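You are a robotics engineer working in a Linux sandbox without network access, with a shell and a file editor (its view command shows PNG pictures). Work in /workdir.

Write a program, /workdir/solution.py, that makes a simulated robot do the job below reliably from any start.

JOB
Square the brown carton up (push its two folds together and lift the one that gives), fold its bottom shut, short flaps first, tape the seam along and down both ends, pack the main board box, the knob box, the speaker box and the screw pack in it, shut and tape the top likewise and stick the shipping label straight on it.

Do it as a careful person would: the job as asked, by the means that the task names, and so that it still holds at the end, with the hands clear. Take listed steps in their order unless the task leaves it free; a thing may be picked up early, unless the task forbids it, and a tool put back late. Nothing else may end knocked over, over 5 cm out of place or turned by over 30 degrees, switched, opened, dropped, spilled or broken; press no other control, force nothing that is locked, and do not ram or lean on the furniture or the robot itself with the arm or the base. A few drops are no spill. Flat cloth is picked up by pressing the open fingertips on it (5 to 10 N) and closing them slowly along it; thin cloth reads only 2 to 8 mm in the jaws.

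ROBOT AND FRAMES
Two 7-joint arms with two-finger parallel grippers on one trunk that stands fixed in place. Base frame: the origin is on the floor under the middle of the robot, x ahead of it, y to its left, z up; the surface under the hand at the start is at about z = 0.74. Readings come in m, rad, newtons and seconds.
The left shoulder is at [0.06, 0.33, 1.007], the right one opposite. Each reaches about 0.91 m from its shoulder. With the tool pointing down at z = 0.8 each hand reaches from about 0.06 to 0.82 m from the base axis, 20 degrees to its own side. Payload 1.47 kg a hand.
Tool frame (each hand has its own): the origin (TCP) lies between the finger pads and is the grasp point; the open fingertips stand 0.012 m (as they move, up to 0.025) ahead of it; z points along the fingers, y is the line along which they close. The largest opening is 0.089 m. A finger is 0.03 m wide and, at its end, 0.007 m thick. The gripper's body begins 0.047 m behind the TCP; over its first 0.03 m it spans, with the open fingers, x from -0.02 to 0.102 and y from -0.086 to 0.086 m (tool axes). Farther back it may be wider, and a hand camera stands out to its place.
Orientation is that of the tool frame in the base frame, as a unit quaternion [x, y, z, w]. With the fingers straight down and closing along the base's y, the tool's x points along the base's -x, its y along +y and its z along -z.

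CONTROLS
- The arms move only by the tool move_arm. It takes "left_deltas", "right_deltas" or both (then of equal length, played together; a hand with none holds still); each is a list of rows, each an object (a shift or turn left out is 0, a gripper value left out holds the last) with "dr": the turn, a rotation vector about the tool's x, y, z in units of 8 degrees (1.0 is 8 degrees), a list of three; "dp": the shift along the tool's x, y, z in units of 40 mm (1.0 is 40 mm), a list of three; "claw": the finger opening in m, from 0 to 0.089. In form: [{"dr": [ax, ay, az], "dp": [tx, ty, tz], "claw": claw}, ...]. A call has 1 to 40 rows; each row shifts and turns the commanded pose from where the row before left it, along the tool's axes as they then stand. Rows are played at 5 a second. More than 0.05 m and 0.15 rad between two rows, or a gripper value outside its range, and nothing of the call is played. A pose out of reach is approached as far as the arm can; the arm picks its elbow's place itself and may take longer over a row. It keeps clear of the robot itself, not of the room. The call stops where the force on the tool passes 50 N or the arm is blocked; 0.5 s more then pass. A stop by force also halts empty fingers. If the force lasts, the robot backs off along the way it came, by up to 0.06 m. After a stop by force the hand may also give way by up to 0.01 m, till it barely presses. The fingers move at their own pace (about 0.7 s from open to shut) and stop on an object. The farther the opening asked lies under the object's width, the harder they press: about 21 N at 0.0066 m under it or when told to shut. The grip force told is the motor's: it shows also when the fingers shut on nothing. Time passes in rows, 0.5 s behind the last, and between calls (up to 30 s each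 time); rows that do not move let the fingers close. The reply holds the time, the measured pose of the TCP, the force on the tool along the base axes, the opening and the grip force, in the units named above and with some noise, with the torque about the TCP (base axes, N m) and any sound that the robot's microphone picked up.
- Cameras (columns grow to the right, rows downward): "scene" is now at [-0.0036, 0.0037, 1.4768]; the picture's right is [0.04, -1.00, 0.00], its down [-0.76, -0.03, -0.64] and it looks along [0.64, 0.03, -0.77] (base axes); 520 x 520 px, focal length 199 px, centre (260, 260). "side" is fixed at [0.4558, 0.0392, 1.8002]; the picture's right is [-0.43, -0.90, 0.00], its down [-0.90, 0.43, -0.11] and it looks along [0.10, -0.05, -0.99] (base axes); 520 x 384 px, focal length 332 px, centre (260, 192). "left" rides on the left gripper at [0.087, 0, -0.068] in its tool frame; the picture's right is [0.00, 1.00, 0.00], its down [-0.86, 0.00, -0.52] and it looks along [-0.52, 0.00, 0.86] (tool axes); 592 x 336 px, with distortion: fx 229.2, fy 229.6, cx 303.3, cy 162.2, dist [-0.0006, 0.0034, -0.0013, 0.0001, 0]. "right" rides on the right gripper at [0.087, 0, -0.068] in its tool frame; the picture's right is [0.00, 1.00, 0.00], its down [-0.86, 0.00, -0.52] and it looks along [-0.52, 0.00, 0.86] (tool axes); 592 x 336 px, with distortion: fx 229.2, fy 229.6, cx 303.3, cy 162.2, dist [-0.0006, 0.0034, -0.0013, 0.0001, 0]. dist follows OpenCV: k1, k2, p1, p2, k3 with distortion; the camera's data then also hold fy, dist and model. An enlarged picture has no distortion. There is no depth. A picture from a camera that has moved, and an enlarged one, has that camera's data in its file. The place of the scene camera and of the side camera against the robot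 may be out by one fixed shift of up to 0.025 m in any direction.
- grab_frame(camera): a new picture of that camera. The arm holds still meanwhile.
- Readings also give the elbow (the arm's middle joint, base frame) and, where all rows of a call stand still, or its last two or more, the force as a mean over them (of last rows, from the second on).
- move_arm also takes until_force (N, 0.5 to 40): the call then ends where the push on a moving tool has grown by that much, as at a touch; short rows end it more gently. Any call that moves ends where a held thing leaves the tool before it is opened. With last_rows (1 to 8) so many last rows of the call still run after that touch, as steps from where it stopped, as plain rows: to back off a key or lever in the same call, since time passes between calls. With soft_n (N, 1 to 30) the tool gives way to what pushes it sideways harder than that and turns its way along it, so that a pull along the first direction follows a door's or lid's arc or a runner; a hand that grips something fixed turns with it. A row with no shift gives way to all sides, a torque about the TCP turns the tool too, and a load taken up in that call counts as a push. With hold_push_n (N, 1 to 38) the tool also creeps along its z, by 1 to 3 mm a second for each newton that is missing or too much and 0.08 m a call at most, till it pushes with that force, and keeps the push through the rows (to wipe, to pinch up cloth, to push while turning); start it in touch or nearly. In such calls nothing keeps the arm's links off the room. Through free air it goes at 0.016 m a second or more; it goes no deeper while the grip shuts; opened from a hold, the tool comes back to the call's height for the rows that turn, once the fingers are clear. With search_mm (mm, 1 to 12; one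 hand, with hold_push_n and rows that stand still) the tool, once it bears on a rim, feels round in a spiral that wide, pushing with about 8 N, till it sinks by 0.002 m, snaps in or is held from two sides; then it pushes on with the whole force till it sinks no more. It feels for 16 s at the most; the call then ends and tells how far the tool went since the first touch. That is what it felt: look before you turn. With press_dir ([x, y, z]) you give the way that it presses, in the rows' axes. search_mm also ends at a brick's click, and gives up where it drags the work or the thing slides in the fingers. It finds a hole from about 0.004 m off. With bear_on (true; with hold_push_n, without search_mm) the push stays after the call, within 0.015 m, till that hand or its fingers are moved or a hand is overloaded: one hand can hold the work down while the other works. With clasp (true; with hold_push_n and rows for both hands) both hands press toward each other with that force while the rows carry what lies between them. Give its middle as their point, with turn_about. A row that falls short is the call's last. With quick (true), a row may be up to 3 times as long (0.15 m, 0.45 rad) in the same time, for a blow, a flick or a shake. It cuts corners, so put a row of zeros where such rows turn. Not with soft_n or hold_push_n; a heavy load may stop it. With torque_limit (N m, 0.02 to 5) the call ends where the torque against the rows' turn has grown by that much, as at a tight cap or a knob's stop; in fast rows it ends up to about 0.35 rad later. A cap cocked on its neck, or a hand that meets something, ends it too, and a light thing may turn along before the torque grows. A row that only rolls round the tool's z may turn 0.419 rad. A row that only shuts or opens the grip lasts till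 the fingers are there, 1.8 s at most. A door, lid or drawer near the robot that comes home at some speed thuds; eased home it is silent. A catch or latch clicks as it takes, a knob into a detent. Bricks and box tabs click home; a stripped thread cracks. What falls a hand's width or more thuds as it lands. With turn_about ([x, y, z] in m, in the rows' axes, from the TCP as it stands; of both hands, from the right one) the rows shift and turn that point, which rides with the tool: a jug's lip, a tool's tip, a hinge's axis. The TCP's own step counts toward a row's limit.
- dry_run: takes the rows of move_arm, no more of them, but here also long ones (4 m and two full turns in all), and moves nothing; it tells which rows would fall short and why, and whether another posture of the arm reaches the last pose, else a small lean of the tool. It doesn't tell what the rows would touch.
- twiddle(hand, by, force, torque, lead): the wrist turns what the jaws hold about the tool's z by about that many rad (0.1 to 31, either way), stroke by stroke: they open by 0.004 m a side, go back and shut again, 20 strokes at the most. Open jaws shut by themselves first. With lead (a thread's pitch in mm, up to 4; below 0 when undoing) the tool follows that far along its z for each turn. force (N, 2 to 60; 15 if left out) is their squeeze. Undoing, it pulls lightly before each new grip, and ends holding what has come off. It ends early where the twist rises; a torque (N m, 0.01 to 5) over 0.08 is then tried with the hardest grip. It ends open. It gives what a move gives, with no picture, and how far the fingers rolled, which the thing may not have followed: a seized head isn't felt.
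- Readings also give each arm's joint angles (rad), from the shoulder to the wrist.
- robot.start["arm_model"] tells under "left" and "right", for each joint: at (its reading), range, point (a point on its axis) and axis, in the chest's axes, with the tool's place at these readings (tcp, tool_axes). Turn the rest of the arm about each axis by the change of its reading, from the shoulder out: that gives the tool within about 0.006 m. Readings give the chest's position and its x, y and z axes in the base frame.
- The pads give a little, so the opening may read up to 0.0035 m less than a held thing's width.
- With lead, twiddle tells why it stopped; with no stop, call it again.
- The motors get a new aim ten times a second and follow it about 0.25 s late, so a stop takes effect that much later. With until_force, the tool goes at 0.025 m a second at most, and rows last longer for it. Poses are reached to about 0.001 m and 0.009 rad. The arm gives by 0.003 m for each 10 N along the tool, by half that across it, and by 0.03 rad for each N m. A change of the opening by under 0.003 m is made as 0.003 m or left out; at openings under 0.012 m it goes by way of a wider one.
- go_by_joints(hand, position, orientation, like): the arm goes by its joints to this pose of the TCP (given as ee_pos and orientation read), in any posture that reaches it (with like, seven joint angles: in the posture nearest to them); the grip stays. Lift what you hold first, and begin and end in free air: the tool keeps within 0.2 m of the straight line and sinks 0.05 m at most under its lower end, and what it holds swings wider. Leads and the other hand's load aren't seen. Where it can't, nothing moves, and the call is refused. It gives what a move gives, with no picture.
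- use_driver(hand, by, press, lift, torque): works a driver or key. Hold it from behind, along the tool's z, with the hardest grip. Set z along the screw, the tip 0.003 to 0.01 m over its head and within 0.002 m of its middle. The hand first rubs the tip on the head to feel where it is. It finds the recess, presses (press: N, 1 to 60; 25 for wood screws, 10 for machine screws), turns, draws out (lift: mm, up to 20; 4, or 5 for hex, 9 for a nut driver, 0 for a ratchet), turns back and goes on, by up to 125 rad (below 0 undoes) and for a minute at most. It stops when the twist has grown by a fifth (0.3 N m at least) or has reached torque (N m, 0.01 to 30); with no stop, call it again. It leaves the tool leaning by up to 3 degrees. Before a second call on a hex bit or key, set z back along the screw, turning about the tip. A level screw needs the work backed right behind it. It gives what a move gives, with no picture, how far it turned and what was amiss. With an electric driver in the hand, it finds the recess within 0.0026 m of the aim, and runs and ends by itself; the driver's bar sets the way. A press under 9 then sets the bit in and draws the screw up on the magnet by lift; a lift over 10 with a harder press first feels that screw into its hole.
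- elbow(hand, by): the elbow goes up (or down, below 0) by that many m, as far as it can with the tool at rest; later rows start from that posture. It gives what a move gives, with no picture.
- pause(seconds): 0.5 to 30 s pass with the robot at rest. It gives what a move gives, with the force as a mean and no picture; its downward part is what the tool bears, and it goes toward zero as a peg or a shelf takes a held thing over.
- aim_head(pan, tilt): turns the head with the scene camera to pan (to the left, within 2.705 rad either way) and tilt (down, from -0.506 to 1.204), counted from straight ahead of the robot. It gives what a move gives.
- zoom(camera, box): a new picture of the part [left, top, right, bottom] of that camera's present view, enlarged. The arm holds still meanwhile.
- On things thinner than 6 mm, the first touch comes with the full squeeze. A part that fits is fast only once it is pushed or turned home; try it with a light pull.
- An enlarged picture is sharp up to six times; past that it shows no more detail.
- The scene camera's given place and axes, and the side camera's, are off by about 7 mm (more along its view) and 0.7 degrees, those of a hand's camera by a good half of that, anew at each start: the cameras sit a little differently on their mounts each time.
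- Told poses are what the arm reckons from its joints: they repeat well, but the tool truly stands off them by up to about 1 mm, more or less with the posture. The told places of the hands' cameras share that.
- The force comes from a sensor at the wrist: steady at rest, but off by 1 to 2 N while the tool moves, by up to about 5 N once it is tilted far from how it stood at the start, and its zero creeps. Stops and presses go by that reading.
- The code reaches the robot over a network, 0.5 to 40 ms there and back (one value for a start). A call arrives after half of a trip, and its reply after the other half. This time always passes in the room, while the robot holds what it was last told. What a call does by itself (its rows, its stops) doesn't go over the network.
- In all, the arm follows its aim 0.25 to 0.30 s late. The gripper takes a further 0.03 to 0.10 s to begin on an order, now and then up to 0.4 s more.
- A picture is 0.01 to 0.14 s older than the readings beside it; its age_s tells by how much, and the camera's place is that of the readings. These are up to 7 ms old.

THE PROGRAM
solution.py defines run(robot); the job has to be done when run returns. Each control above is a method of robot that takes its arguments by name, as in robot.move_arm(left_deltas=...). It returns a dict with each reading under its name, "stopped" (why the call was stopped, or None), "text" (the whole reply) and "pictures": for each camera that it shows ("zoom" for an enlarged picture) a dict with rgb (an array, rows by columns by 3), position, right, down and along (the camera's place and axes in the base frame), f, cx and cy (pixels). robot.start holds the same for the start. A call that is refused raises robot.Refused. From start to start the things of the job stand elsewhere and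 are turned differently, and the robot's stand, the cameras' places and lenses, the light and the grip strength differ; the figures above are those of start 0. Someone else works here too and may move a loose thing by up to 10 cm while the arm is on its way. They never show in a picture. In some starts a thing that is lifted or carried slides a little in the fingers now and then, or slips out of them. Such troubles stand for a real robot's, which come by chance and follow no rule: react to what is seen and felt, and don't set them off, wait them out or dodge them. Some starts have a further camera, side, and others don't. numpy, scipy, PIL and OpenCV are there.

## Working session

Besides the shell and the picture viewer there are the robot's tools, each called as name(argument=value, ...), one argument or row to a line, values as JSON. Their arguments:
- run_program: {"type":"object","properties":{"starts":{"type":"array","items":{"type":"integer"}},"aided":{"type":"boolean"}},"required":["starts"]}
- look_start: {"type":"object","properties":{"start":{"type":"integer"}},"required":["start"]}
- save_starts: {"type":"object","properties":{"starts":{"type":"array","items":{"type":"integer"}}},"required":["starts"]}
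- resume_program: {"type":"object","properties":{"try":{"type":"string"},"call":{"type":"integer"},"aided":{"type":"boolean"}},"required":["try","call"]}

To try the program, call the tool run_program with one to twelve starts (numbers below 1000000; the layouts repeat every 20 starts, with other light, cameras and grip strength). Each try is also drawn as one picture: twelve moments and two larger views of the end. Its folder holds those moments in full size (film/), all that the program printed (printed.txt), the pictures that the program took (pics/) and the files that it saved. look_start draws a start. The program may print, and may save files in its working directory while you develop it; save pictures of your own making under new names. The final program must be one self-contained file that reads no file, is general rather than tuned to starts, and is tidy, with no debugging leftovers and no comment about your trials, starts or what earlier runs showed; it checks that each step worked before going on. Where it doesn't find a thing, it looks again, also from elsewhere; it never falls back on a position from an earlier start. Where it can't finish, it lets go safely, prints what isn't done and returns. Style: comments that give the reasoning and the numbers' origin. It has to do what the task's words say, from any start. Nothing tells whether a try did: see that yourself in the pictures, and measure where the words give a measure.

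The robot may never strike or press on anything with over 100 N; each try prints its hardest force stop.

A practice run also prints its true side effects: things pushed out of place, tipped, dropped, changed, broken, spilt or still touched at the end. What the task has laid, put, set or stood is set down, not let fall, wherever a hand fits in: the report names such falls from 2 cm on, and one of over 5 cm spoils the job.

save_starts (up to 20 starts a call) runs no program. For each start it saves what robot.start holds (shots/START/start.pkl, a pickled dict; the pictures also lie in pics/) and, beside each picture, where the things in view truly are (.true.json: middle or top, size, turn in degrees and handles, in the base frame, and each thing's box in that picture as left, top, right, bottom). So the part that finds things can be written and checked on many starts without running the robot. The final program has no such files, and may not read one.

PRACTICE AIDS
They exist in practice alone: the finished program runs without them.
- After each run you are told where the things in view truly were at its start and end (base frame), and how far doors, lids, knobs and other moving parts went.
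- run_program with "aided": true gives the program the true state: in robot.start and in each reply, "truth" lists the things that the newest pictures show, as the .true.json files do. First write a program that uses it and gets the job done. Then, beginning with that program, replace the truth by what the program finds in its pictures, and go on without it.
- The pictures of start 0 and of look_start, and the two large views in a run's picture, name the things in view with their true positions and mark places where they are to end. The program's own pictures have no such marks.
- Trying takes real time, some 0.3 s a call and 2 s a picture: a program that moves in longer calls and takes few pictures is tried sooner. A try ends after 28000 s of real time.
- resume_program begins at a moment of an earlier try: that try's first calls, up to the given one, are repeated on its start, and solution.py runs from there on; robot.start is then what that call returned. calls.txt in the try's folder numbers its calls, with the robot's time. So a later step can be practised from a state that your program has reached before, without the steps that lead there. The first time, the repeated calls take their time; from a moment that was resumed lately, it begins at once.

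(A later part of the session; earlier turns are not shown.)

View /tmp/m.png

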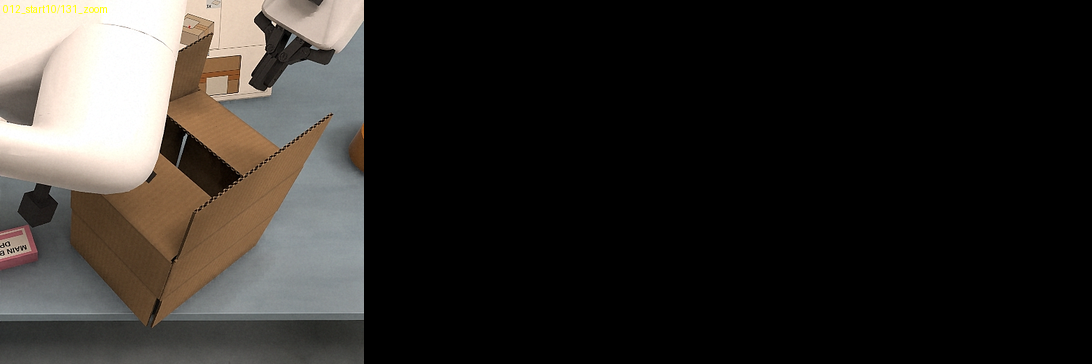

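```bash
cd /workdir; ls dev runs; cat layouts.txt
```

```text
dev:
base.py
common.py
e1.py
e2.py
e3.py
e4.py
e5.py
e6.py
e7.py
kin.py
last.sh
lay.py
mk.sh
mont.py
pio.py
t1.py
t2.py

runs:
002_start0
003_start15
004_start15
005_start10
006_start10
007_start5
008_start10
009_start10
010_start10
011_start10
012_start10
== 0 ['scene', 'right', 'left', 'side'] [0.4218, 0.1913, 1.0442] [0.4316, -0.1675, 1.0628] [0.0, 0.0, 1.007]
   brown carton [0.543, -0.144, 0.742] [0.23, 0.096, 0.004] -80.0  [0.74, 0.743]
   main board box [0.538, 0.083, 0.753] [0.052, 0.105, 0.026] -99.0  [0.74, 0.766]
   brown carton inside [0.501, -0.151, 0.833] [0.218, 0.168] -80.0  
   knob box [0.495, 0.215, 0.754] [0.042, 0.078, 0.028] 154.0  [0.74, 0.768]
   speaker box [0.635, 0.261, 0.755] [0.046, 0.046, 0.03] -141.0  [0.74, 0.77]
   screw pack [0.806, -0.064, 0.756] [0.046, 0.046, 0.033] -28.0  [0.74, 0.773]
   shipping label [0.742, 0.205, 0.815] [0.092, 0.114, 0.0] -94.0  [0.814, 0.816]
   brown carton left bottom flap [0.45, -0.134, 0.749] None None 0.0 
   brown carton front bottom flap [0.45, -0.16, 0.742] None None 0.0 
   brown carton left wall [0.539, -0.119, 0.749] None None 2.0 
   brown carton back bottom flap [0.48, -0.337, 0.752] None None 0.0 
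   brown carton back wall [0.573, -0.322, 0.752] None None 178.0 
   label feeder [0.768, 0.203, 0.777] [0.12, 0.118, 0.075] -94.0  [0.74, 0.815]
== 1 ['scene', 'right', 'left', 'side'] [0.4358, 0.1569, 1.0075] [0.4278, -0.178, 1.0429] [0.0001, -0.0, 1.007]
   brown carton [0.566, -0.121, 0.742] [0.23, 0.096, 0.004] -90.0  [0.74, 0.743]
   main board box [0.506, 0.11, 0.753] [0.052, 0.105, 0.026] 9.0  [0.74, 0.766]
   brown carton inside [0.524, -0.121, 0.833] [0.218, 0.168] -90.0  
   knob box [0.499, 0.247, 0.754] [0.042, 0.078, 0.028] 131.0  [0.74, 0.768]
   speaker box [0.591, 0.06, 0.755] [0.046, 0.046, 0.03] -120.0  [0.74, 0.77]
   screw pack [0.595, 0.273, 0.756] [0.046, 0.046, 0.033] -153.0  [0.74, 0.773]
   shipping label [0.725, 0.14, 0.815] [0.092, 0.114, 0.0] -62.0  [0.814, 0.816]
   brown carton left bottom flap [0.476, -0.096, 0.749] None None 0.0 
   brown carton front bottom flap [0.472, -0.121, 0.742] None None 0.0 
   brown carton back bottom flap [0.473, -0.301, 0.752] None None 0.0 
   brown carton left wall [0.566, -0.096, 0.749] None None 2.0 
   brown carton back wall [0.567, -0.301, 0.752] None None 178.0 
   label feeder [0.748, 0.152, 0.777] [0.12, 0.118, 0.075] -62.0  [0.74, 0.815]
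== 2 ['scene', 'right', 'left', 'side'] [0.4208, 0.1926, 1.031] [0.4083, -0.2173, 1.0449] [0.0, -0.0001, 1.007]
   brown carton [0.475, -0.155, 0.742] [0.23, 0.096, 0.004] -81.0  [0.74, 0.743]
   main board box [0.473, 0.063, 0.753] [0.052, 0.105, 0.026] 20.0  [0.74, 0.766]
   brown carton inside [0.433, -0.161, 0.833] [0.218, 0.168] -81.0  
   knob box [0.55, 0.209, 0.754] [0.042, 0.078, 0.028] -59.0  [0.74, 0.768]
   speaker box [0.704, 0.267, 0.755] [0.046, 0.046, 0.03] -123.0  [0.74, 0.77]
   screw pack [0.609, 0.072, 0.756] [0.046, 0.046, 0.033] 85.0  [0.74, 0.773]
   shipping label [0.685, 0.14, 0.815] [0.092, 0.114, 0.0] -90.0  [0.814, 0.816]
   brown carton left bottom flap [0.382, -0.143, 0.749] None None 0.0 
   brown carton front bottom flap [0.382, -0.169, 0.742] None None 0.0 
   brown carton left wall [0.471, -0.13, 0.749] None None 2.0 
   brown carton back bottom flap [0.409, -0.346, 0.752] None None 0.0 
   brown carton back wall [0.502, -0.332, 0.752] None None 178.0 
   label feeder [0.711, 0.14, 0.777] [0.12, 0.118, 0.075] -90.0  [0.74, 0.815]
== 3 ['scene', 'right', 'left', 'side'] [0.5481, 0.3222, 0.9892] [0.4377, -0.1506, 1.0267] [-0.0001, -0.0, 1.0069]
   brown carton [0.512, -0.069, 0.742] [0.23, 0.096, 0.004] -86.0  [0.74, 0.743]
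   main board box [0.407, 0.149, 0.753] [0.052, 0.105, 0.026] -165.0  [0.74, 0.766]
   brown carton inside [0.47, -0.072, 0.833] [0.218, 0.168] -86.0  
   knob box [0.34, 0.277, 0.754] [0.042, 0.078, 0.028] 74.0  [0.74, 0.768]
   speaker box [0.468, 0.273, 0.755] [0.046, 0.046, 0.03] 73.0  [0.74, 0.77]
   screw pack [0.397, 0.357, 0.756] [0.046, 0.046, 0.033] 126.0  [0.74, 0.773]
   shipping label [0.615, 0.185, 0.815] [0.092, 0.114, 0.0] -113.0  [0.814, 0.816]
   label feeder [0.639, 0.174, 0.777] [0.12, 0.118, 0.075] -113.0  [0.74, 0.815]
   brown carton back bottom flap [0.432, -0.256, 0.752] None None 0.0 
   brown carton front bottom flap [0.418, -0.076, 0.742] None None 0.0 
   brown carton left bottom flap [0.42, -0.051, 0.749] None None 0.0 
   brown carton back wall [0.526, -0.248, 0.752] None None 178.0 
   brown carton left wall [0.51, -0.044, 0.749] None None 2.0 
== 4 ['scene', 'right', 'left', 'side'] [0.4169, 0.2012, 1.0484] [0.4246, -0.1843, 1.0138] [-0.0, 0.0001, 1.007]
   brown carton [0.615, -0.1, 0.742] [0.23, 0.096, 0.004] -90.0  [0.74, 0.743]
   main board box [0.482, 0.114, 0.753] [0.052, 0.105, 0.026] 134.0  [0.74, 0.766]
   brown carton inside [0.573, -0.1, 0.833] [0.218, 0.168] -90.0  
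   knob box [0.518, 0.235, 0.754] [0.042, 0.078, 0.028] -75.0  [0.74, 0.768]
   speaker box [0.612, 0.129, 0.755] [0.046, 0.046, 0.03] 58.0  [0.74, 0.77]
   screw pack [0.632, 0.28, 0.756] [0.046, 0.046, 0.033] 66.0  [0.74, 0.773]
   shipping label [0.735, 0.14, 0.815] [0.092, 0.114, 0.0] -90.0  [0.814, 0.816]
   brown carton back bottom flap [0.521, -0.28, 0.752] None None 0.0 
   brown carton front bottom flap [0.521, -0.1, 0.742] None None 0.0 
   brown carton left bottom flap [0.525, -0.075, 0.749] None None 0.0 
   brown carton back wall [0.615, -0.28, 0.752] None None 178.0 
   brown carton left wall [0.615, -0.075, 0.749] None None 2.0 
   label feeder [0.761, 0.14, 0.777] [0.12, 0.118, 0.075] -90.0  [0.74, 0.815]
== 5 ['scene', 'right', 'left', 'side'] [0.4166, 0.2021, 1.085] [0.436, -0.155, 1.0681] [0.0001, 0.0001, 1.0072]
   brown carton [0.514, -0.086, 0.742] [0.23, 0.096, 0.004] -88.0  [0.74, 0.743]
   main board box [0.456, 0.124, 0.753] [0.052, 0.105, 0.026] -83.0  [0.74, 0.766]
   brown carton inside [0.472, -0.087, 0.833] [0.218, 0.168] -88.0  
   knob box [0.385, 0.24, 0.754] [0.042, 0.078, 0.028] -177.0  [0.74, 0.768]
   speaker box [0.591, 0.246, 0.755] [0.046, 0.046, 0.03] -108.0  [0.74, 0.77]
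   screw pack [0.449, 0.292, 0.756] [0.046, 0.046, 0.033] 6.0  [0.74, 0.773]
   shipping label [0.615, 0.126, 0.815] [0.092, 0.114, 0.0] -86.0  [0.814, 0.816]
   brown carton left bottom flap [0.423, -0.064, 0.749] None None 0.0 
   brown carton front bottom flap [0.42, -0.089, 0.742] None None 0.0 
   brown carton back bottom flap [0.425, -0.269, 0.752] None None 0.0 
   brown carton left wall [0.513, -0.061, 0.749] None None 2.0 
   brown carton back wall [0.519, -0.266, 0.752] None None 178.0 
   label feeder [0.641, 0.128, 0.777] [0.12, 0.118, 0.075] -86.0  [0.74, 0.815]
== 6 ['scene', 'right', 'left', 'side'] [0.3864, 0.5618, 1.0831] [0.3921, -0.2463, 1.0902] [-0.0, -0.0, 1.007]
   brown carton [0.565, -0.2, 0.742] [0.23, 0.096, 0.004] -90.0  [0.74, 0.743]
   main board box [0.556, 0.012, 0.753] [0.052, 0.105, 0.026] -115.0  [0.74, 0.766]
   brown carton inside [0.523, -0.2, 0.833] [0.218, 0.168] -90.0  
   knob box [0.413, -0.016, 0.754] [0.042, 0.078, 0.028] 176.0  [0.74, 0.768]
   speaker box [0.653, 0.169, 0.755] [0.046, 0.046, 0.03] 11.0  [0.74, 0.77]
   screw pack [0.578, 0.17, 0.756] [0.046, 0.046, 0.033] 109.0  [0.74, 0.773]
   shipping label [0.685, 0.04, 0.815] [0.092, 0.114, 0.0] -90.0  [0.814, 0.816]
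   brown carton left bottom flap [0.475, -0.175, 0.749] None None 0.0 
   brown carton front bottom flap [0.471, -0.2, 0.742] None None 0.0 
   brown carton back bottom flap [0.471, -0.38, 0.752] None None 0.0 
   brown carton left wall [0.565, -0.175, 0.749] None None 2.0 
   brown carton back wall [0.565, -0.38, 0.752] None None 178.0 
== 7 ['scene', 'right', 'left', 'side'] [0.4456, 0.1244, 1.0512] [0.5009, -0.2931, 0.9917] [0.0001, -0.0001, 1.0069]
   brown carton [0.624, -0.137, 0.742] [0.23, 0.096, 0.004] -86.0  [0.74, 0.743]
   main board box [0.508, 0.041, 0.753] [0.052, 0.105, 0.026] -172.0  [0.74, 0.766]
   brown carton inside [0.582, -0.14, 0.833] [0.218, 0.168] -86.0  
   knob box [0.533, 0.179, 0.754] [0.042, 0.078, 0.028] -113.0  [0.74, 0.768]
   speaker box [0.619, 0.043, 0.755] [0.046, 0.046, 0.03] 177.0  [0.74, 0.77]
   screw pack [0.651, 0.241, 0.756] [0.046, 0.046, 0.033] -29.0  [0.74, 0.773]
   shipping label [0.7, 0.091, 0.815] [0.092, 0.114, 0.0] -92.0  [0.814, 0.816]
   brown carton back bottom flap [0.542, -0.323, 0.752] None None 0.0 
   brown carton back wall [0.636, -0.317, 0.752] None None 178.0 
   brown carton front bottom flap [0.53, -0.144, 0.742] None None 0.0 
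   brown carton left bottom flap [0.532, -0.118, 0.749] None None 0.0 
   brown carton left wall [0.622, -0.112, 0.749] None None 2.0 
   label feeder [0.726, 0.09, 0.777] [0.12, 0.118, 0.075] -92.0  [0.74, 0.815]
== 8 ['scene', 'right', 'left', 'side'] [0.4167, 0.2016, 1.0462] [0.3811, -0.0913, 1.0583] [-0.0001, 0.0001, 1.0071]
   brown carton [0.526, -0.094, 0.742] [0.23, 0.096, 0.004] -97.0  [0.74, 0.743]
   main board box [0.436, 0.13, 0.753] [0.052, 0.105, 0.026] 7.0  [0.74, 0.766]
   brown carton inside [0.484, -0.089, 0.833] [0.218, 0.168] -97.0  
   knob box [0.428, 0.34, 0.754] [0.042, 0.078, 0.028] 98.0  [0.74, 0.768]
   speaker box [0.54, 0.244, 0.755] [0.046, 0.046, 0.03] -107.0  [0.74, 0.77]
   screw pack [0.524, 0.374, 0.756] [0.046, 0.046, 0.033] -34.0  [0.74, 0.773]
   shipping label [0.669, 0.197, 0.815] [0.092, 0.114, 0.0] -72.0  [0.814, 0.816]
   brown carton left bottom flap [0.44, -0.058, 0.749] None None 0.0 
   brown carton front bottom flap [0.433, -0.083, 0.742] None None 0.0 
   brown carton left wall [0.529, -0.069, 0.749] None None 2.0 
   brown carton back bottom flap [0.411, -0.261, 0.752] None None 0.0 
   brown carton back wall [0.505, -0.272, 0.752] None None 178.0 
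   label feeder [0.693, 0.204, 0.777] [0.12, 0.118, 0.075] -72.0  [0.74, 0.815]
== 9 ['scene', 'right', 'left', 'side'] [0.4365, 0.1536, 1.0372] [0.4087, -0.2159, 1.0658] [0.0, 0.0, 1.0069]
   brown carton [0.461, -0.155, 0.742] [0.23, 0.096, 0.004] -74.0  [0.74, 0.743]
   main board box [0.414, 0.068, 0.753] [0.052, 0.105, 0.026] -162.0  [0.74, 0.766]
   brown carton inside [0.42, -0.167, 0.833] [0.218, 0.168] -74.0  
   knob box [0.395, 0.207, 0.754] [0.042, 0.078, 0.028] 44.0  [0.74, 0.768]
   speaker box [0.507, 0.119, 0.755] [0.046, 0.046, 0.03] 10.0  [0.74, 0.77]
   screw pack [0.62, 0.224, 0.756] [0.046, 0.046, 0.033] 134.0  [0.74, 0.773]
   shipping label [0.644, 0.073, 0.815] [0.092, 0.114, 0.0] -115.0  [0.814, 0.816]
   brown carton left bottom flap [0.367, -0.156, 0.749] None None 0.0 
   brown carton front bottom flap [0.371, -0.181, 0.742] None None 0.0 
   brown carton left wall [0.454, -0.131, 0.749] None None 2.0 
   brown carton back bottom flap [0.42, -0.354, 0.752] None None 0.0 
   brown carton back wall [0.511, -0.328, 0.752] None None 178.0 
   label feeder [0.668, 0.062, 0.777] [0.12, 0.118, 0.075] -115.0  [0.74, 0.815]
== 10 ['scene', 'right', 'left', 'side'] [0.4243, 0.1852, 1.0707] [0.4376, -0.149, 1.0177] [-0.0001, 0.0001, 1.0071]
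   brown carton [0.445, -0.116, 0.742] [0.23, 0.096, 0.004] -88.0  [0.74, 0.743]
   main board box [0.423, 0.09, 0.753] [0.052, 0.105, 0.026] 17.0  [0.74, 0.766]
   brown carton inside [0.403, -0.117, 0.833] [0.218, 0.168] -88.0  
   knob box [0.45, 0.229, 0.754] [0.042, 0.078, 0.028] 26.0  [0.74, 0.768]
   speaker box [0.584, 0.296, 0.755] [0.046, 0.046, 0.03] 97.0  [0.74, 0.77]
   screw pack [0.566, 0.136, 0.756] [0.046, 0.046, 0.033] -119.0  [0.74, 0.773]
   shipping label [0.676, 0.129, 0.815] [0.092, 0.114, 0.0] -84.0  [0.814, 0.816]
   brown carton left wall [0.444, -0.091, 0.749] None None 2.0 
   brown carton left bottom flap [0.354, -0.094, 0.749] None None 0.0 
   brown carton front bottom flap [0.351, -0.119, 0.742] None None 0.0 
   brown carton back wall [0.452, -0.295, 0.752] None None 178.0 
   brown carton back bottom flap [0.358, -0.299, 0.752] None None 0.0 
   label feeder [0.702, 0.131, 0.777] [0.12, 0.118, 0.075] -84.0  [0.74, 0.815]
== 11 ['scene', 'right', 'left', 'side'] [0.4575, 0.0734, 1.0462] [0.4262, -0.2978, 1.0451] [0.0001, -0.0002, 1.007]
   brown carton [0.467, -0.184, 0.742] [0.23, 0.096, 0.004] -81.0  [0.74, 0.743]
   main board box [0.401, 0.021, 0.753] [0.052, 0.105, 0.026] -3.0  [0.74, 0.766]
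   brown carton inside [0.426, -0.19, 0.833] [0.218, 0.168] -81.0  
   knob box [0.482, 0.156, 0.754] [0.042, 0.078, 0.028] -1.0  [0.74, 0.768]
   speaker box [0.378, 0.182, 0.755] [0.046, 0.046, 0.03] -172.0  [0.74, 0.77]
   screw pack [0.698, -0.109, 0.756] [0.046, 0.046, 0.033] 134.0  [0.74, 0.773]
   shipping label [0.587, 0.092, 0.815] [0.092, 0.114, 0.0] -59.0  [0.814, 0.816]
   brown carton back bottom flap [0.402, -0.376, 0.752] None None 0.0 
   brown carton back wall [0.495, -0.361, 0.752] None None 178.0 
   label feeder [0.609, 0.106, 0.777] [0.12, 0.118, 0.075] -59.0  [0.74, 0.815]
   brown carton front bottom flap [0.375, -0.198, 0.742] None None 0.0 
   brown carton left bottom flap [0.375, -0.173, 0.749] None None 0.0 
   brown carton left wall [0.464, -0.159, 0.749] None None 2.0 
== 12 ['scene', 'right', 'left', 'side'] [0.5919, 0.2238, 0.9853] [0.4032, -0.2272, 1.0736] [-0.0002, 0.0001, 1.007]
   brown carton [0.456, -0.193, 0.742] [0.23, 0.096, 0.004] -77.0  [0.74, 0.743]
   main board box [0.404, 0.038, 0.753] [0.052, 0.105, 0.026] -105.0  [0.74, 0.766]
   brown carton inside [0.415, -0.202, 0.833] [0.218, 0.168] -77.0  
   knob box [0.621, 0.226, 0.754] [0.042, 0.078, 0.028] 86.0  [0.74, 0.768]
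   speaker box [0.513, 0.136, 0.755] [0.046, 0.046, 0.03] -59.0  [0.74, 0.77]
   screw pack [0.419, 0.142, 0.756] [0.046, 0.046, 0.033] -115.0  [0.74, 0.773]
   shipping label [0.618, 0.055, 0.815] [0.092, 0.114, 0.0] -93.0  [0.814, 0.816]
   label feeder [0.644, 0.054, 0.777] [0.12, 0.118, 0.075] -93.0  [0.74, 0.815]
   brown carton left bottom flap [0.363, -0.188, 0.749] None None 0.0 
   brown carton left wall [0.45, -0.169, 0.749] None None 2.0 
   brown carton front bottom flap [0.364, -0.214, 0.742] None None 0.0 
   brown carton back bottom flap [0.404, -0.389, 0.752] None None 0.0 
   brown carton back wall [0.495, -0.369, 0.752] None None 178.0 
== 13 ['scene', 'right', 'left', 'side'] [0.4856, 0.2638, 1.0242] [0.3805, -0.0915, 1.0867] [0.0001, -0.0, 1.0069]
   brown carton [0.36, -0.083, 0.742] [0.23, 0.096, 0.004] -93.0  [0.74, 0.743]
   main board box [0.417, 0.318, 0.753] [0.052, 0.105, 0.026] -161.0  [0.74, 0.766]
   brown carton inside [0.318, -0.081, 0.833] [0.218, 0.168] -93.0  
   knob box [0.304, 0.31, 0.754] [0.042, 0.078, 0.028] 27.0  [0.74, 0.768]
   speaker box [0.422, 0.106, 0.755] [0.046, 0.046, 0.03] 46.0  [0.74, 0.77]
   screw pack [0.331, 0.083, 0.756] [0.046, 0.046, 0.033] 6.0  [0.74, 0.773]
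   shipping label [0.505, 0.139, 0.815] [0.092, 0.114, 0.0] -88.0  [0.814, 0.816]
   label feeder [0.531, 0.14, 0.777] [0.12, 0.118, 0.075] -88.0  [0.74, 0.815]
   brown carton left wall [0.361, -0.058, 0.749] None None 2.0 
   brown carton left bottom flap [0.271, -0.053, 0.749] None None 0.0 
   brown carton front bottom flap [0.266, -0.078, 0.742] None None 0.0 
   brown carton back wall [0.351, -0.263, 0.752] None None 178.0 
   foam bin [0.863, 0.27, 1.103] [0.135, 0.177, 0.1] -90.0  [1.052, 1.154]
== 14 ['scene', 'right', 'left', 'side'] [0.381, 0.0912, 1.0725] [0.4021, -0.2289, 1.0915] [-0.0, 0.0001, 1.0069]
   brown carton [0.537, -0.222, 0.742] [0.23, 0.096, 0.004] -84.0  [0.74, 0.743]
   main board box [0.588, 0.084, 0.753] [0.052, 0.105, 0.026] 103.0  [0.74, 0.766]
   brown carton inside [0.495, -0.226, 0.833] [0.218, 0.168] -84.0  
   knob box [0.786, 0.145, 0.754] [0.042, 0.078, 0.028] 144.0  [0.74, 0.768]
   speaker box [0.553, 0.203, 0.755] [0.046, 0.046, 0.03] 44.0  [0.74, 0.77]
   screw pack [0.639, -0.029, 0.756] [0.046, 0.046, 0.033] -130.0  [0.74, 0.773]
   shipping label [0.753, -0.007, 0.815] [0.092, 0.114, 0.0] -110.0  [0.814, 0.816]
   brown carton left bottom flap [0.445, -0.206, 0.749] None None 0.0 
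   brown carton front bottom flap [0.444, -0.232, 0.742] None None 0.0 
   brown carton left wall [0.534, -0.197, 0.749] None None 2.0 
   brown carton back bottom flap [0.462, -0.411, 0.752] None None 0.0 
   brown carton back wall [0.555, -0.401, 0.752] None None 178.0 
== 15 ['scene', 'right', 'left', 'side'] [0.4752, 0.2998, 1.0273] [0.4388, -0.1489, 1.056] [0.0001, -0.0001, 1.007]
   brown carton [0.336, -0.066, 0.742] [0.23, 0.096, 0.004] -90.0  [0.74, 0.743]
   main board box [0.3, 0.107, 0.753] [0.052, 0.105, 0.026] -89.0  [0.74, 0.766]
   brown carton inside [0.294, -0.067, 0.833] [0.218, 0.168] -90.0  
   knob box [0.306, 0.235, 0.754] [0.042, 0.078, 0.028] -64.0  [0.74, 0.768]
   speaker box [0.509, 0.259, 0.755] [0.046, 0.046, 0.03] 135.0  [0.74, 0.77]
   screw pack [0.441, 0.155, 0.756] [0.046, 0.046, 0.033] -120.0  [0.74, 0.773]
   shipping label [0.594, 0.109, 0.815] [0.092, 0.114, 0.0] -65.0  [0.814, 0.816]
   brown carton back wall [0.336, -0.246, 0.752] None None 178.0 
   label feeder [0.618, 0.12, 0.777] [0.12, 0.118, 0.075] -65.0  [0.74, 0.815]
   brown carton left wall [0.336, -0.041, 0.749] None None 2.0 
   brown carton back bottom flap [0.242, -0.246, 0.752] None None 0.0 
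   brown carton left bottom flap [0.246, -0.041, 0.749] None None 0.0 
   brown carton front bottom flap [0.242, -0.067, 0.742] None None 0.0 
== 16 ['scene', 'right', 'left', 'side'] [0.4412, 0.1406, 1.0122] [0.485, -0.2513, 0.9842] [0.0001, 0.0001, 1.007]
   brown carton [0.569, -0.183, 0.742] [0.23, 0.096, 0.004] -80.0  [0.74, 0.743]
   main board box [0.43, 0.048, 0.753] [0.052, 0.105, 0.026] -45.0  [0.74, 0.766]
   brown carton inside [0.527, -0.19, 0.833] [0.218, 0.168] -80.0  
   knob box [0.457, 0.232, 0.754] [0.042, 0.078, 0.028] 145.0  [0.74, 0.768]
   speaker box [0.542, 0.131, 0.755] [0.046, 0.046, 0.03] 90.0  [0.74, 0.77]
   screw pack [0.542, 0.044, 0.756] [0.046, 0.046, 0.033] 1.0  [0.74, 0.773]
   shipping label [0.69, 0.075, 0.815] [0.092, 0.114, 0.0] -100.0  [0.814, 0.816]
   brown carton left bottom flap [0.476, -0.174, 0.749] None None 0.0 
   brown carton front bottom flap [0.476, -0.199, 0.742] None None 0.0 
   brown carton back bottom flap [0.506, -0.376, 0.752] None None 0.0 
   brown carton left wall [0.565, -0.159, 0.749] None None 2.0 
   brown carton back wall [0.599, -0.361, 0.752] None None 178.0 
   label feeder [0.716, 0.07, 0.777] [0.12, 0.118, 0.075] -100.0  [0.74, 0.815]
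== 17 ['scene', 'right', 'left', 'side'] [0.4749, 0.6367, 1.0023] [0.41, -0.2683, 1.0841] [0.0001, -0.0003, 1.0069]
   main board box [0.491, -0.037, 0.753] [0.052, 0.105, 0.026] 79.0  [0.74, 0.766]
   brown carton inside [0.523, -0.2, 0.833] [0.218, 0.168] -90.0  
   knob box [0.451, 0.16, 0.754] [0.042, 0.078, 0.028] -43.0  [0.74, 0.768]
   speaker box [0.681, 0.157, 0.755] [0.046, 0.046, 0.03] 16.0  [0.74, 0.77]
   screw pack [0.611, 0.179, 0.756] [0.046, 0.046, 0.033] -7.0  [0.74, 0.773]
   shipping label [0.685, 0.04, 0.815] [0.092, 0.114, 0.0] -90.0  [0.814, 0.816]
   pad board [0.64, 0.745, 0.747] [0.21, 0.18, 0.014] -90.0  [0.74, 0.753]
   brown carton left bottom flap [0.475, -0.175, 0.749] None None 0.0 
   brown carton front bottom flap [0.471, -0.2, 0.742] None None 0.0 
   brown carton back bottom flap [0.471, -0.38, 0.752] None None 0.0 
   end bar [0.67, 0.817, 0.763] [0.024, 0.1, 0.02] -90.0  [0.753, 0.773]
   brown carton left wall [0.565, -0.175, 0.749] None None 2.0 
   brown carton back wall [0.565, -0.38, 0.752] None None 178.0 
== 18 ['scene', 'right', 'left', 'side'] [0.3751, 0.1127, 1.0699] [0.4642, -0.3109, 0.9909] [-0.0002, -0.0001, 1.0068]
   brown carton [0.565, -0.2, 0.742] [0.23, 0.096, 0.004] -90.0  [0.74, 0.743]
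   main board box [0.519, -0.019, 0.753] [0.052, 0.105, 0.026] 153.0  [0.74, 0.766]
   brown carton inside [0.523, -0.2, 0.833] [0.218, 0.168] -90.0  
   knob box [0.47, 0.095, 0.754] [0.042, 0.078, 0.028] -87.0  [0.74, 0.768]
   speaker box [0.455, 0.163, 0.755] [0.046, 0.046, 0.03] 162.0  [0.74, 0.77]
   screw pack [0.539, 0.165, 0.756] [0.046, 0.046, 0.033] 124.0  [0.74, 0.773]
   shipping label [0.685, 0.04, 0.815] [0.092, 0.114, 0.0] -90.0  [0.814, 0.816]
   brown carton back bottom flap [0.471, -0.38, 0.752] None None 0.0 
   brown carton back wall [0.565, -0.38, 0.752] None None 178.0 
   brown carton front bottom flap [0.471, -0.2, 0.742] None None 0.0 
   brown carton left bottom flap [0.475, -0.175, 0.749] None None 0.0 
   brown carton left wall [0.565, -0.175, 0.749] None None 2.0 
   blue tape gun [0.589, -0.626, 0.769] [0.307, 0.125, 0.058] 10.0  [0.74, 0.798]
== 19 ['scene', 'right', 'left', 'side'] [0.3961, 0.2392, 1.047] [0.3905, -0.031, 1.0661] [0.0, -0.0001, 1.0071]
   brown carton [0.503, 0.001, 0.742] [0.23, 0.096, 0.004] -67.0  [0.74, 0.743]
   main board box [0.675, 0.331, 0.753] [0.052, 0.105, 0.026] -40.0  [0.74, 0.766]
   brown carton inside [0.464, -0.015, 0.833] [0.218, 0.168] -67.0  
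   knob box [0.379, 0.342, 0.754] [0.042, 0.078, 0.028] -36.0  [0.74, 0.768]
   speaker box [0.49, 0.343, 0.755] [0.046, 0.046, 0.03] 53.0  [0.74, 0.77]
   screw pack [0.434, 0.219, 0.756] [0.046, 0.046, 0.033] -106.0  [0.74, 0.773]
   shipping label [0.694, 0.147, 0.815] [0.092, 0.114, 0.0] -89.0  [0.814, 0.816]
   brown carton left bottom flap [0.41, -0.011, 0.749] None None 0.0 
   brown carton front bottom flap [0.416, -0.035, 0.742] None None 0.0 
   brown carton left wall [0.493, 0.024, 0.749] None None 2.0 
   brown carton back bottom flap [0.485, -0.201, 0.752] None None 0.0 
   brown carton back wall [0.572, -0.165, 0.752] None None 178.0 
   label feeder [0.72, 0.147, 0.777] [0.12, 0.118, 0.075] -89.0  [0.74, 0.815]
```

```bash
cd /workdir/dev; cat base.py kin.py common.py
```

```text
import math, time
import numpy as np
import cv2
from scipy.spatial.transform import Rotation as Rot

def V(*a): return np.array(a, float)
def unit(v):
    v = np.asarray(v, float); return v / np.linalg.norm(v)
def rot(axis, deg): return Rot.from_rotvec(unit(axis) * math.radians(deg)).as_matrix()
X, Y, Z = np.eye(3)
DOWN = np.diag([-1.0, 1.0, -1.0])
def frame(z, x=None, y=None):
    z = unit(z)
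    if x is not None:
        x = unit(x - z * (z @ x)); y = np.cross(z, x)
    else:
        y = unit(y - z * (z @ y)); x = np.cross(y, z)
    return np.column_stack([x, y, z])

class Bot:
    def __init__(self, robot):
        self.robot = robot
        self.r = robot.start
        self.cmd = {}
        self.sync()
    def pose(self, h):
        return np.array(self.r[h + '_ee_pos'], float), Rot.from_quat(self.r[h + '_orientation']).as_matrix()
    def sync(self, hands=('left', 'right')):
        for h in hands: self.cmd[h] = self.pose(h)
    def force(self, h): return np.array(self.r[h + '_contact_force'], float)
    def rows(self, h, poses, claw=None):
        p0, R0 = self.cmd[h]
        out = []
        for p, R in poses:
            row = {'dp': (R0.T @ (p - p0) / 0.04).tolist(), 'dr': (Rot.from_matrix(R0.T @ R).as_rotvec() / math.radians(8)).tolist()}
            if claw is not None: row['claw'] = claw
            out.append(row); p0, R0 = p, R
        return out
    def line(self, a, b, n):
        (p0, R0), (p1, R1) = a, b
        rv = Rot.from_matrix(R0.T @ R1).as_rotvec()
        return [(p0 + (p1 - p0) * t, R0 @ Rot.from_rotvec(rv * t).as_matrix()) for t in np.arange(1, n + 1) / n]
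    def steps(self, a, b, step, turn=0.14):
        return max(1, math.ceil(np.linalg.norm(b[0] - a[0]) / step), math.ceil(np.linalg.norm(Rot.from_matrix(a[1].T @ b[1]).as_rotvec()) / turn))
    def go(self, left=None, right=None, step=0.04, turn=0.14, **kw):
        return self.path(left=left and [left], right=right and [right], step=step, turn=turn, **kw)
    def path(self, left=None, right=None, step=0.04, turn=0.14, rest=0, **kw):
        tg = {h: t for h, t in (('left', left), ('right', right)) if t is not None}
        at = {h: self.cmd[h] for h in tg}; out = {h: [] for h in tg}
        for k in range(len(next(iter(tg.values())))):
            to = {h: (at[h][0] if t[k][0] is None else np.array(t[k][0], float), at[h][1] if t[k][1] is None else t[k][1]) for h, t in tg.items()}
            n = max(self.steps(at[h], to[h], step, turn) for h in tg)
            for h in tg: out[h] += self.line(at[h], to[h], n)
            at = to
        for h in tg: out[h] += [at[h]] * rest
        return self.play(out, **kw)
    def play(self, paths, claw=None, **kw):
        n = len(next(iter(paths.values())))
        for i in range(0, n, 40):
            args = {h + '_deltas': self.rows(h, p[i:i + 40], claw.get(h) if isinstance(claw, dict) else claw) for h, p in paths.items()}
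            before = self.r
            self.r = self.robot.move_arm(**args, **kw)
            if not self.r['stopped'] and 'out of reach' not in self.r['text']:
                import pickle
                with open('ik.pkl', 'ab') as f:
                    for h, p in paths.items(): pickle.dump((h, before[h + '_joint angles'], p[i:i + 40], self.r[h + '_joint angles']), f)
            for h, p in paths.items(): self.cmd[h] = p[i:i + 40][-1]
            extra = [l for l in self.r['text'].split('\n') if not l.startswith(('left_', 'right_', 'chest', 'head', 'clock', 'left joints', 'right joints'))]
            if extra: print('   !!', [e.replace("; the commanded pose now lies on the row's line, as far along as the tool got", '') for e in extra])
            if 'hold_push_n' in kw or 'soft_n' in kw: self.sync(paths)
            if self.r['stopped'] or any('out of reach' in e for e in extra):
                self.sync(paths); return False
        return True
    def grip(self, h, w, n=1):
        self.r = self.robot.move_arm(**{h + '_deltas': [{'claw': w}] + [{}] * n})
    def joints(self, h, p, R, like=None):
        kw = {} if like is None else {'like': [float(x) for x in like]}
        self.r = self.robot.go_by_joints(hand=h, position=[float(x) for x in p], orientation=Rot.from_matrix(R).as_quat().tolist(), **kw)
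        self.cmd[h] = (np.array(p, float), R)
        if self.r['stopped']: print('   !!', self.r['stopped']); self.sync([h])
    def show(self, tag=''):
        print(tag, 't=%.1f' % self.r['clock'], *['%s %s F%s w%.4f' % (h[0], self.r[h + '_ee_pos'], self.r[h + '_contact_force'], self.r[h + '_gripper_width']) for h in ('left', 'right')])
def project(pic, P):
    d = np.asarray(P, float) - pic['position']
    z = d @ pic['along']
    return np.stack([pic['cx'] + pic['f'] * (d @ pic['right']) / z, pic['cy'] + pic.get('fy', pic['f']) * (d @ pic['down']) / z], -1)
CAM_P = V(0.087, 0, -0.068)
CAM_R = np.column_stack([V(0, 1, 0), unit(V(-0.856, 0, -0.517)), unit(V(-0.517, 0, 0.856))])
def cam_pose(eye, target, up=Z):
    a = unit(np.asarray(target, float) - eye); d = unit(-up + a * (a @ up)); r = np.cross(d, a)
    R = np.column_stack([r, d, a]) @ CAM_R.T
    return eye - R @ CAM_P, R
def zoom_at(robot, cam, pic, P, half):
    u, v = project(pic, P); H, W = pic['rgb'].shape[:2]
    hw, hh = half, half * H / W
    u = min(max(u, hw), W - hw); v = min(max(v, hh), H - hh)
    return robot.zoom(camera=cam, box=[float(u - hw), float(v - hh), float(u + hw), float(v + hh)])
def truth(r):
    return {t['name']: t for t in r.get('truth', [])} if isinstance(r.get('truth'), list) else r.get('truth')
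np.set_printoptions(precision=4, suppress=True, linewidth=200)
def state(r, tag=''):
    T = truth(r) or {}
    c = T.get('brown carton')
    s = ' '.join('%s=%s' % (''.join(w[0] for w in n.split()[2:]), t['now']) for n, t in sorted(T.items()) if 'now' in t)
    print('   STATE', tag, c and (c['centre'], c['yaw'], c['tilt']), s)
def snap(robot, P, half=60, cam='scene'):
    pic = snap.pics.get(cam) or robot.start['pictures'].get(cam)
    if pic is None or 'rgb' not in pic: pic = robot.grab_frame(camera=cam)['pictures'][cam]
    snap.pics[cam] = pic
    return zoom_at(robot, cam, pic, P, half)
snap.pics = {}
NAT = np.diag([1.0, -1.0, -1.0])
def short(r): return [k + ': ' + str(v) for k, v in r.items() if 'reach' in k or 'sound' in k or 'hear' in k]

import builtins
class _Log:
    f = None
def print(*a, **k):
    if _Log.f is None: _Log.f = open('log.txt', 'w')
    builtins.print(*a, **k, file=_Log.f, flush=True)
class Arm:
    """Joint-space model from robot.start['arm_model']."""
    def __init__(self, model, chest):
        self.at = np.array(model['at']); self.lo, self.hi = np.array(model['range']).T
        self.point = np.array(model['point']) + chest
        self.axis = np.array([unit(a) for a in model['axis']])
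        self.tcp = np.array(model['tcp']) + chest
        self.tool = Rot.from_matrix(np.array(model['tool_axes']).T).as_matrix()
        self.cross = [np.cross(np.eye(3), a) for a in self.axis]
    def fk(self, q):
        R, t = np.eye(3), np.zeros(3); pts, axs = np.empty((7, 3)), np.empty((7, 3))
        for i, d in enumerate(q - self.at):
            pts[i] = R @ self.point[i] + t; axs[i] = R @ self.axis[i]
            K = self.cross[i]
            R = R @ (np.eye(3) + math.sin(d) * K + (1 - math.cos(d)) * K @ K)
            t = pts[i] - R @ self.point[i]
        return R @ self.tcp + t, R @ self.tool, pts, axs
    def ik(self, p, R, q, iters=60, pull=0.15):
        q = np.array(q, float)
        for k in range(iters):
            p1, R1, pts, axs = self.fk(q)
            e = np.r_[p - p1, 0.3 * Rot.from_matrix(R @ R1.T).as_rotvec()]
            J = np.vstack([np.cross(axs, p1 - pts).T, 0.3 * axs.T])
            Ji = J.T @ np.linalg.inv(J @ J.T + 1e-4 * np.eye(6))
            # spare freedom: elbow high, joints off their ends
            g = np.zeros(7); g[:3] = np.cross(axs[:3], pts[3] - pts[:3])[:, 2] * 4
            g += 3 * (np.maximum(0, self.lo + 0.4 - q) - np.maximum(0, q - self.hi + 0.4))
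            dq = Ji @ e + (pull if k < iters - 8 else 0) * (np.eye(7) - Ji @ J) @ g
            q = np.clip(q + dq * min(1, 0.4 / (np.abs(dq).max() + 1e-9)), self.lo, self.hi)
        p1, R1 = self.fk(q)[:2]
        return q, np.linalg.norm(p - p1) + 0.3 * np.linalg.norm(Rot.from_matrix(R @ R1.T).as_rotvec())
TABLE = 0.74
def tipped(point, R, local):
    return (point - R @ V(*local), R)
def cs(deg): return math.cos(math.radians(deg)), math.sin(math.radians(deg))
def leaning(out, deg, x=None, y=None):
    c, s = cs(deg)
    return frame(-Z * c - out * s, x=x, y=y)
def jt(b): print('   J', b.r['left_joint angles'], b.r['right_joint angles'])
def begin(robot):
    b = Bot(robot); b.show(); jt(b)
    r = robot.grab_frame(camera='scene'); snap.pics['scene'] = r['pictures']['scene']; state(r)
    return b, truth(r)
def standing(T):
    c = T['brown carton']; m = rot(Z, c['yaw'] + 180) @ X
    if m[1] < 0: m = -m
    h = np.cross(m, Z); i = V(*T['brown carton inside']['top'])
    return V(i[0], i[1], c['centre'][2] + 0.048), m, h
def arms(robot):
    import pickle
    s = robot.start if 'arm_model' in robot.start else pickle.load(open('/workdir/shots/0/start.pkl', 'rb'))
    return {h: Arm(s['arm_model'][h], V(0, 0, 1.007)) for h in ('left', 'right')}
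def posture(b, A, h, pose, j7=None):
    best = None
    for s7 in ((-2, 0, 2) if j7 is None else (j7,)):
        for s5 in (-1, 0, 1):
            q, e = A[h].ik(*pose, V(0, 0, 0, 1.5, s5, 1.5, s7))
            cost = e * 100 + abs(q[4]) + 0.2 * abs(q[6]) + (q[5] < 0) * 2
            if best is None or cost < best[0]: best = cost, q, e
    print('   posture', h, best[1], best[2])
    b.joints(h, *pose, like=best[1]); jt(b)
```

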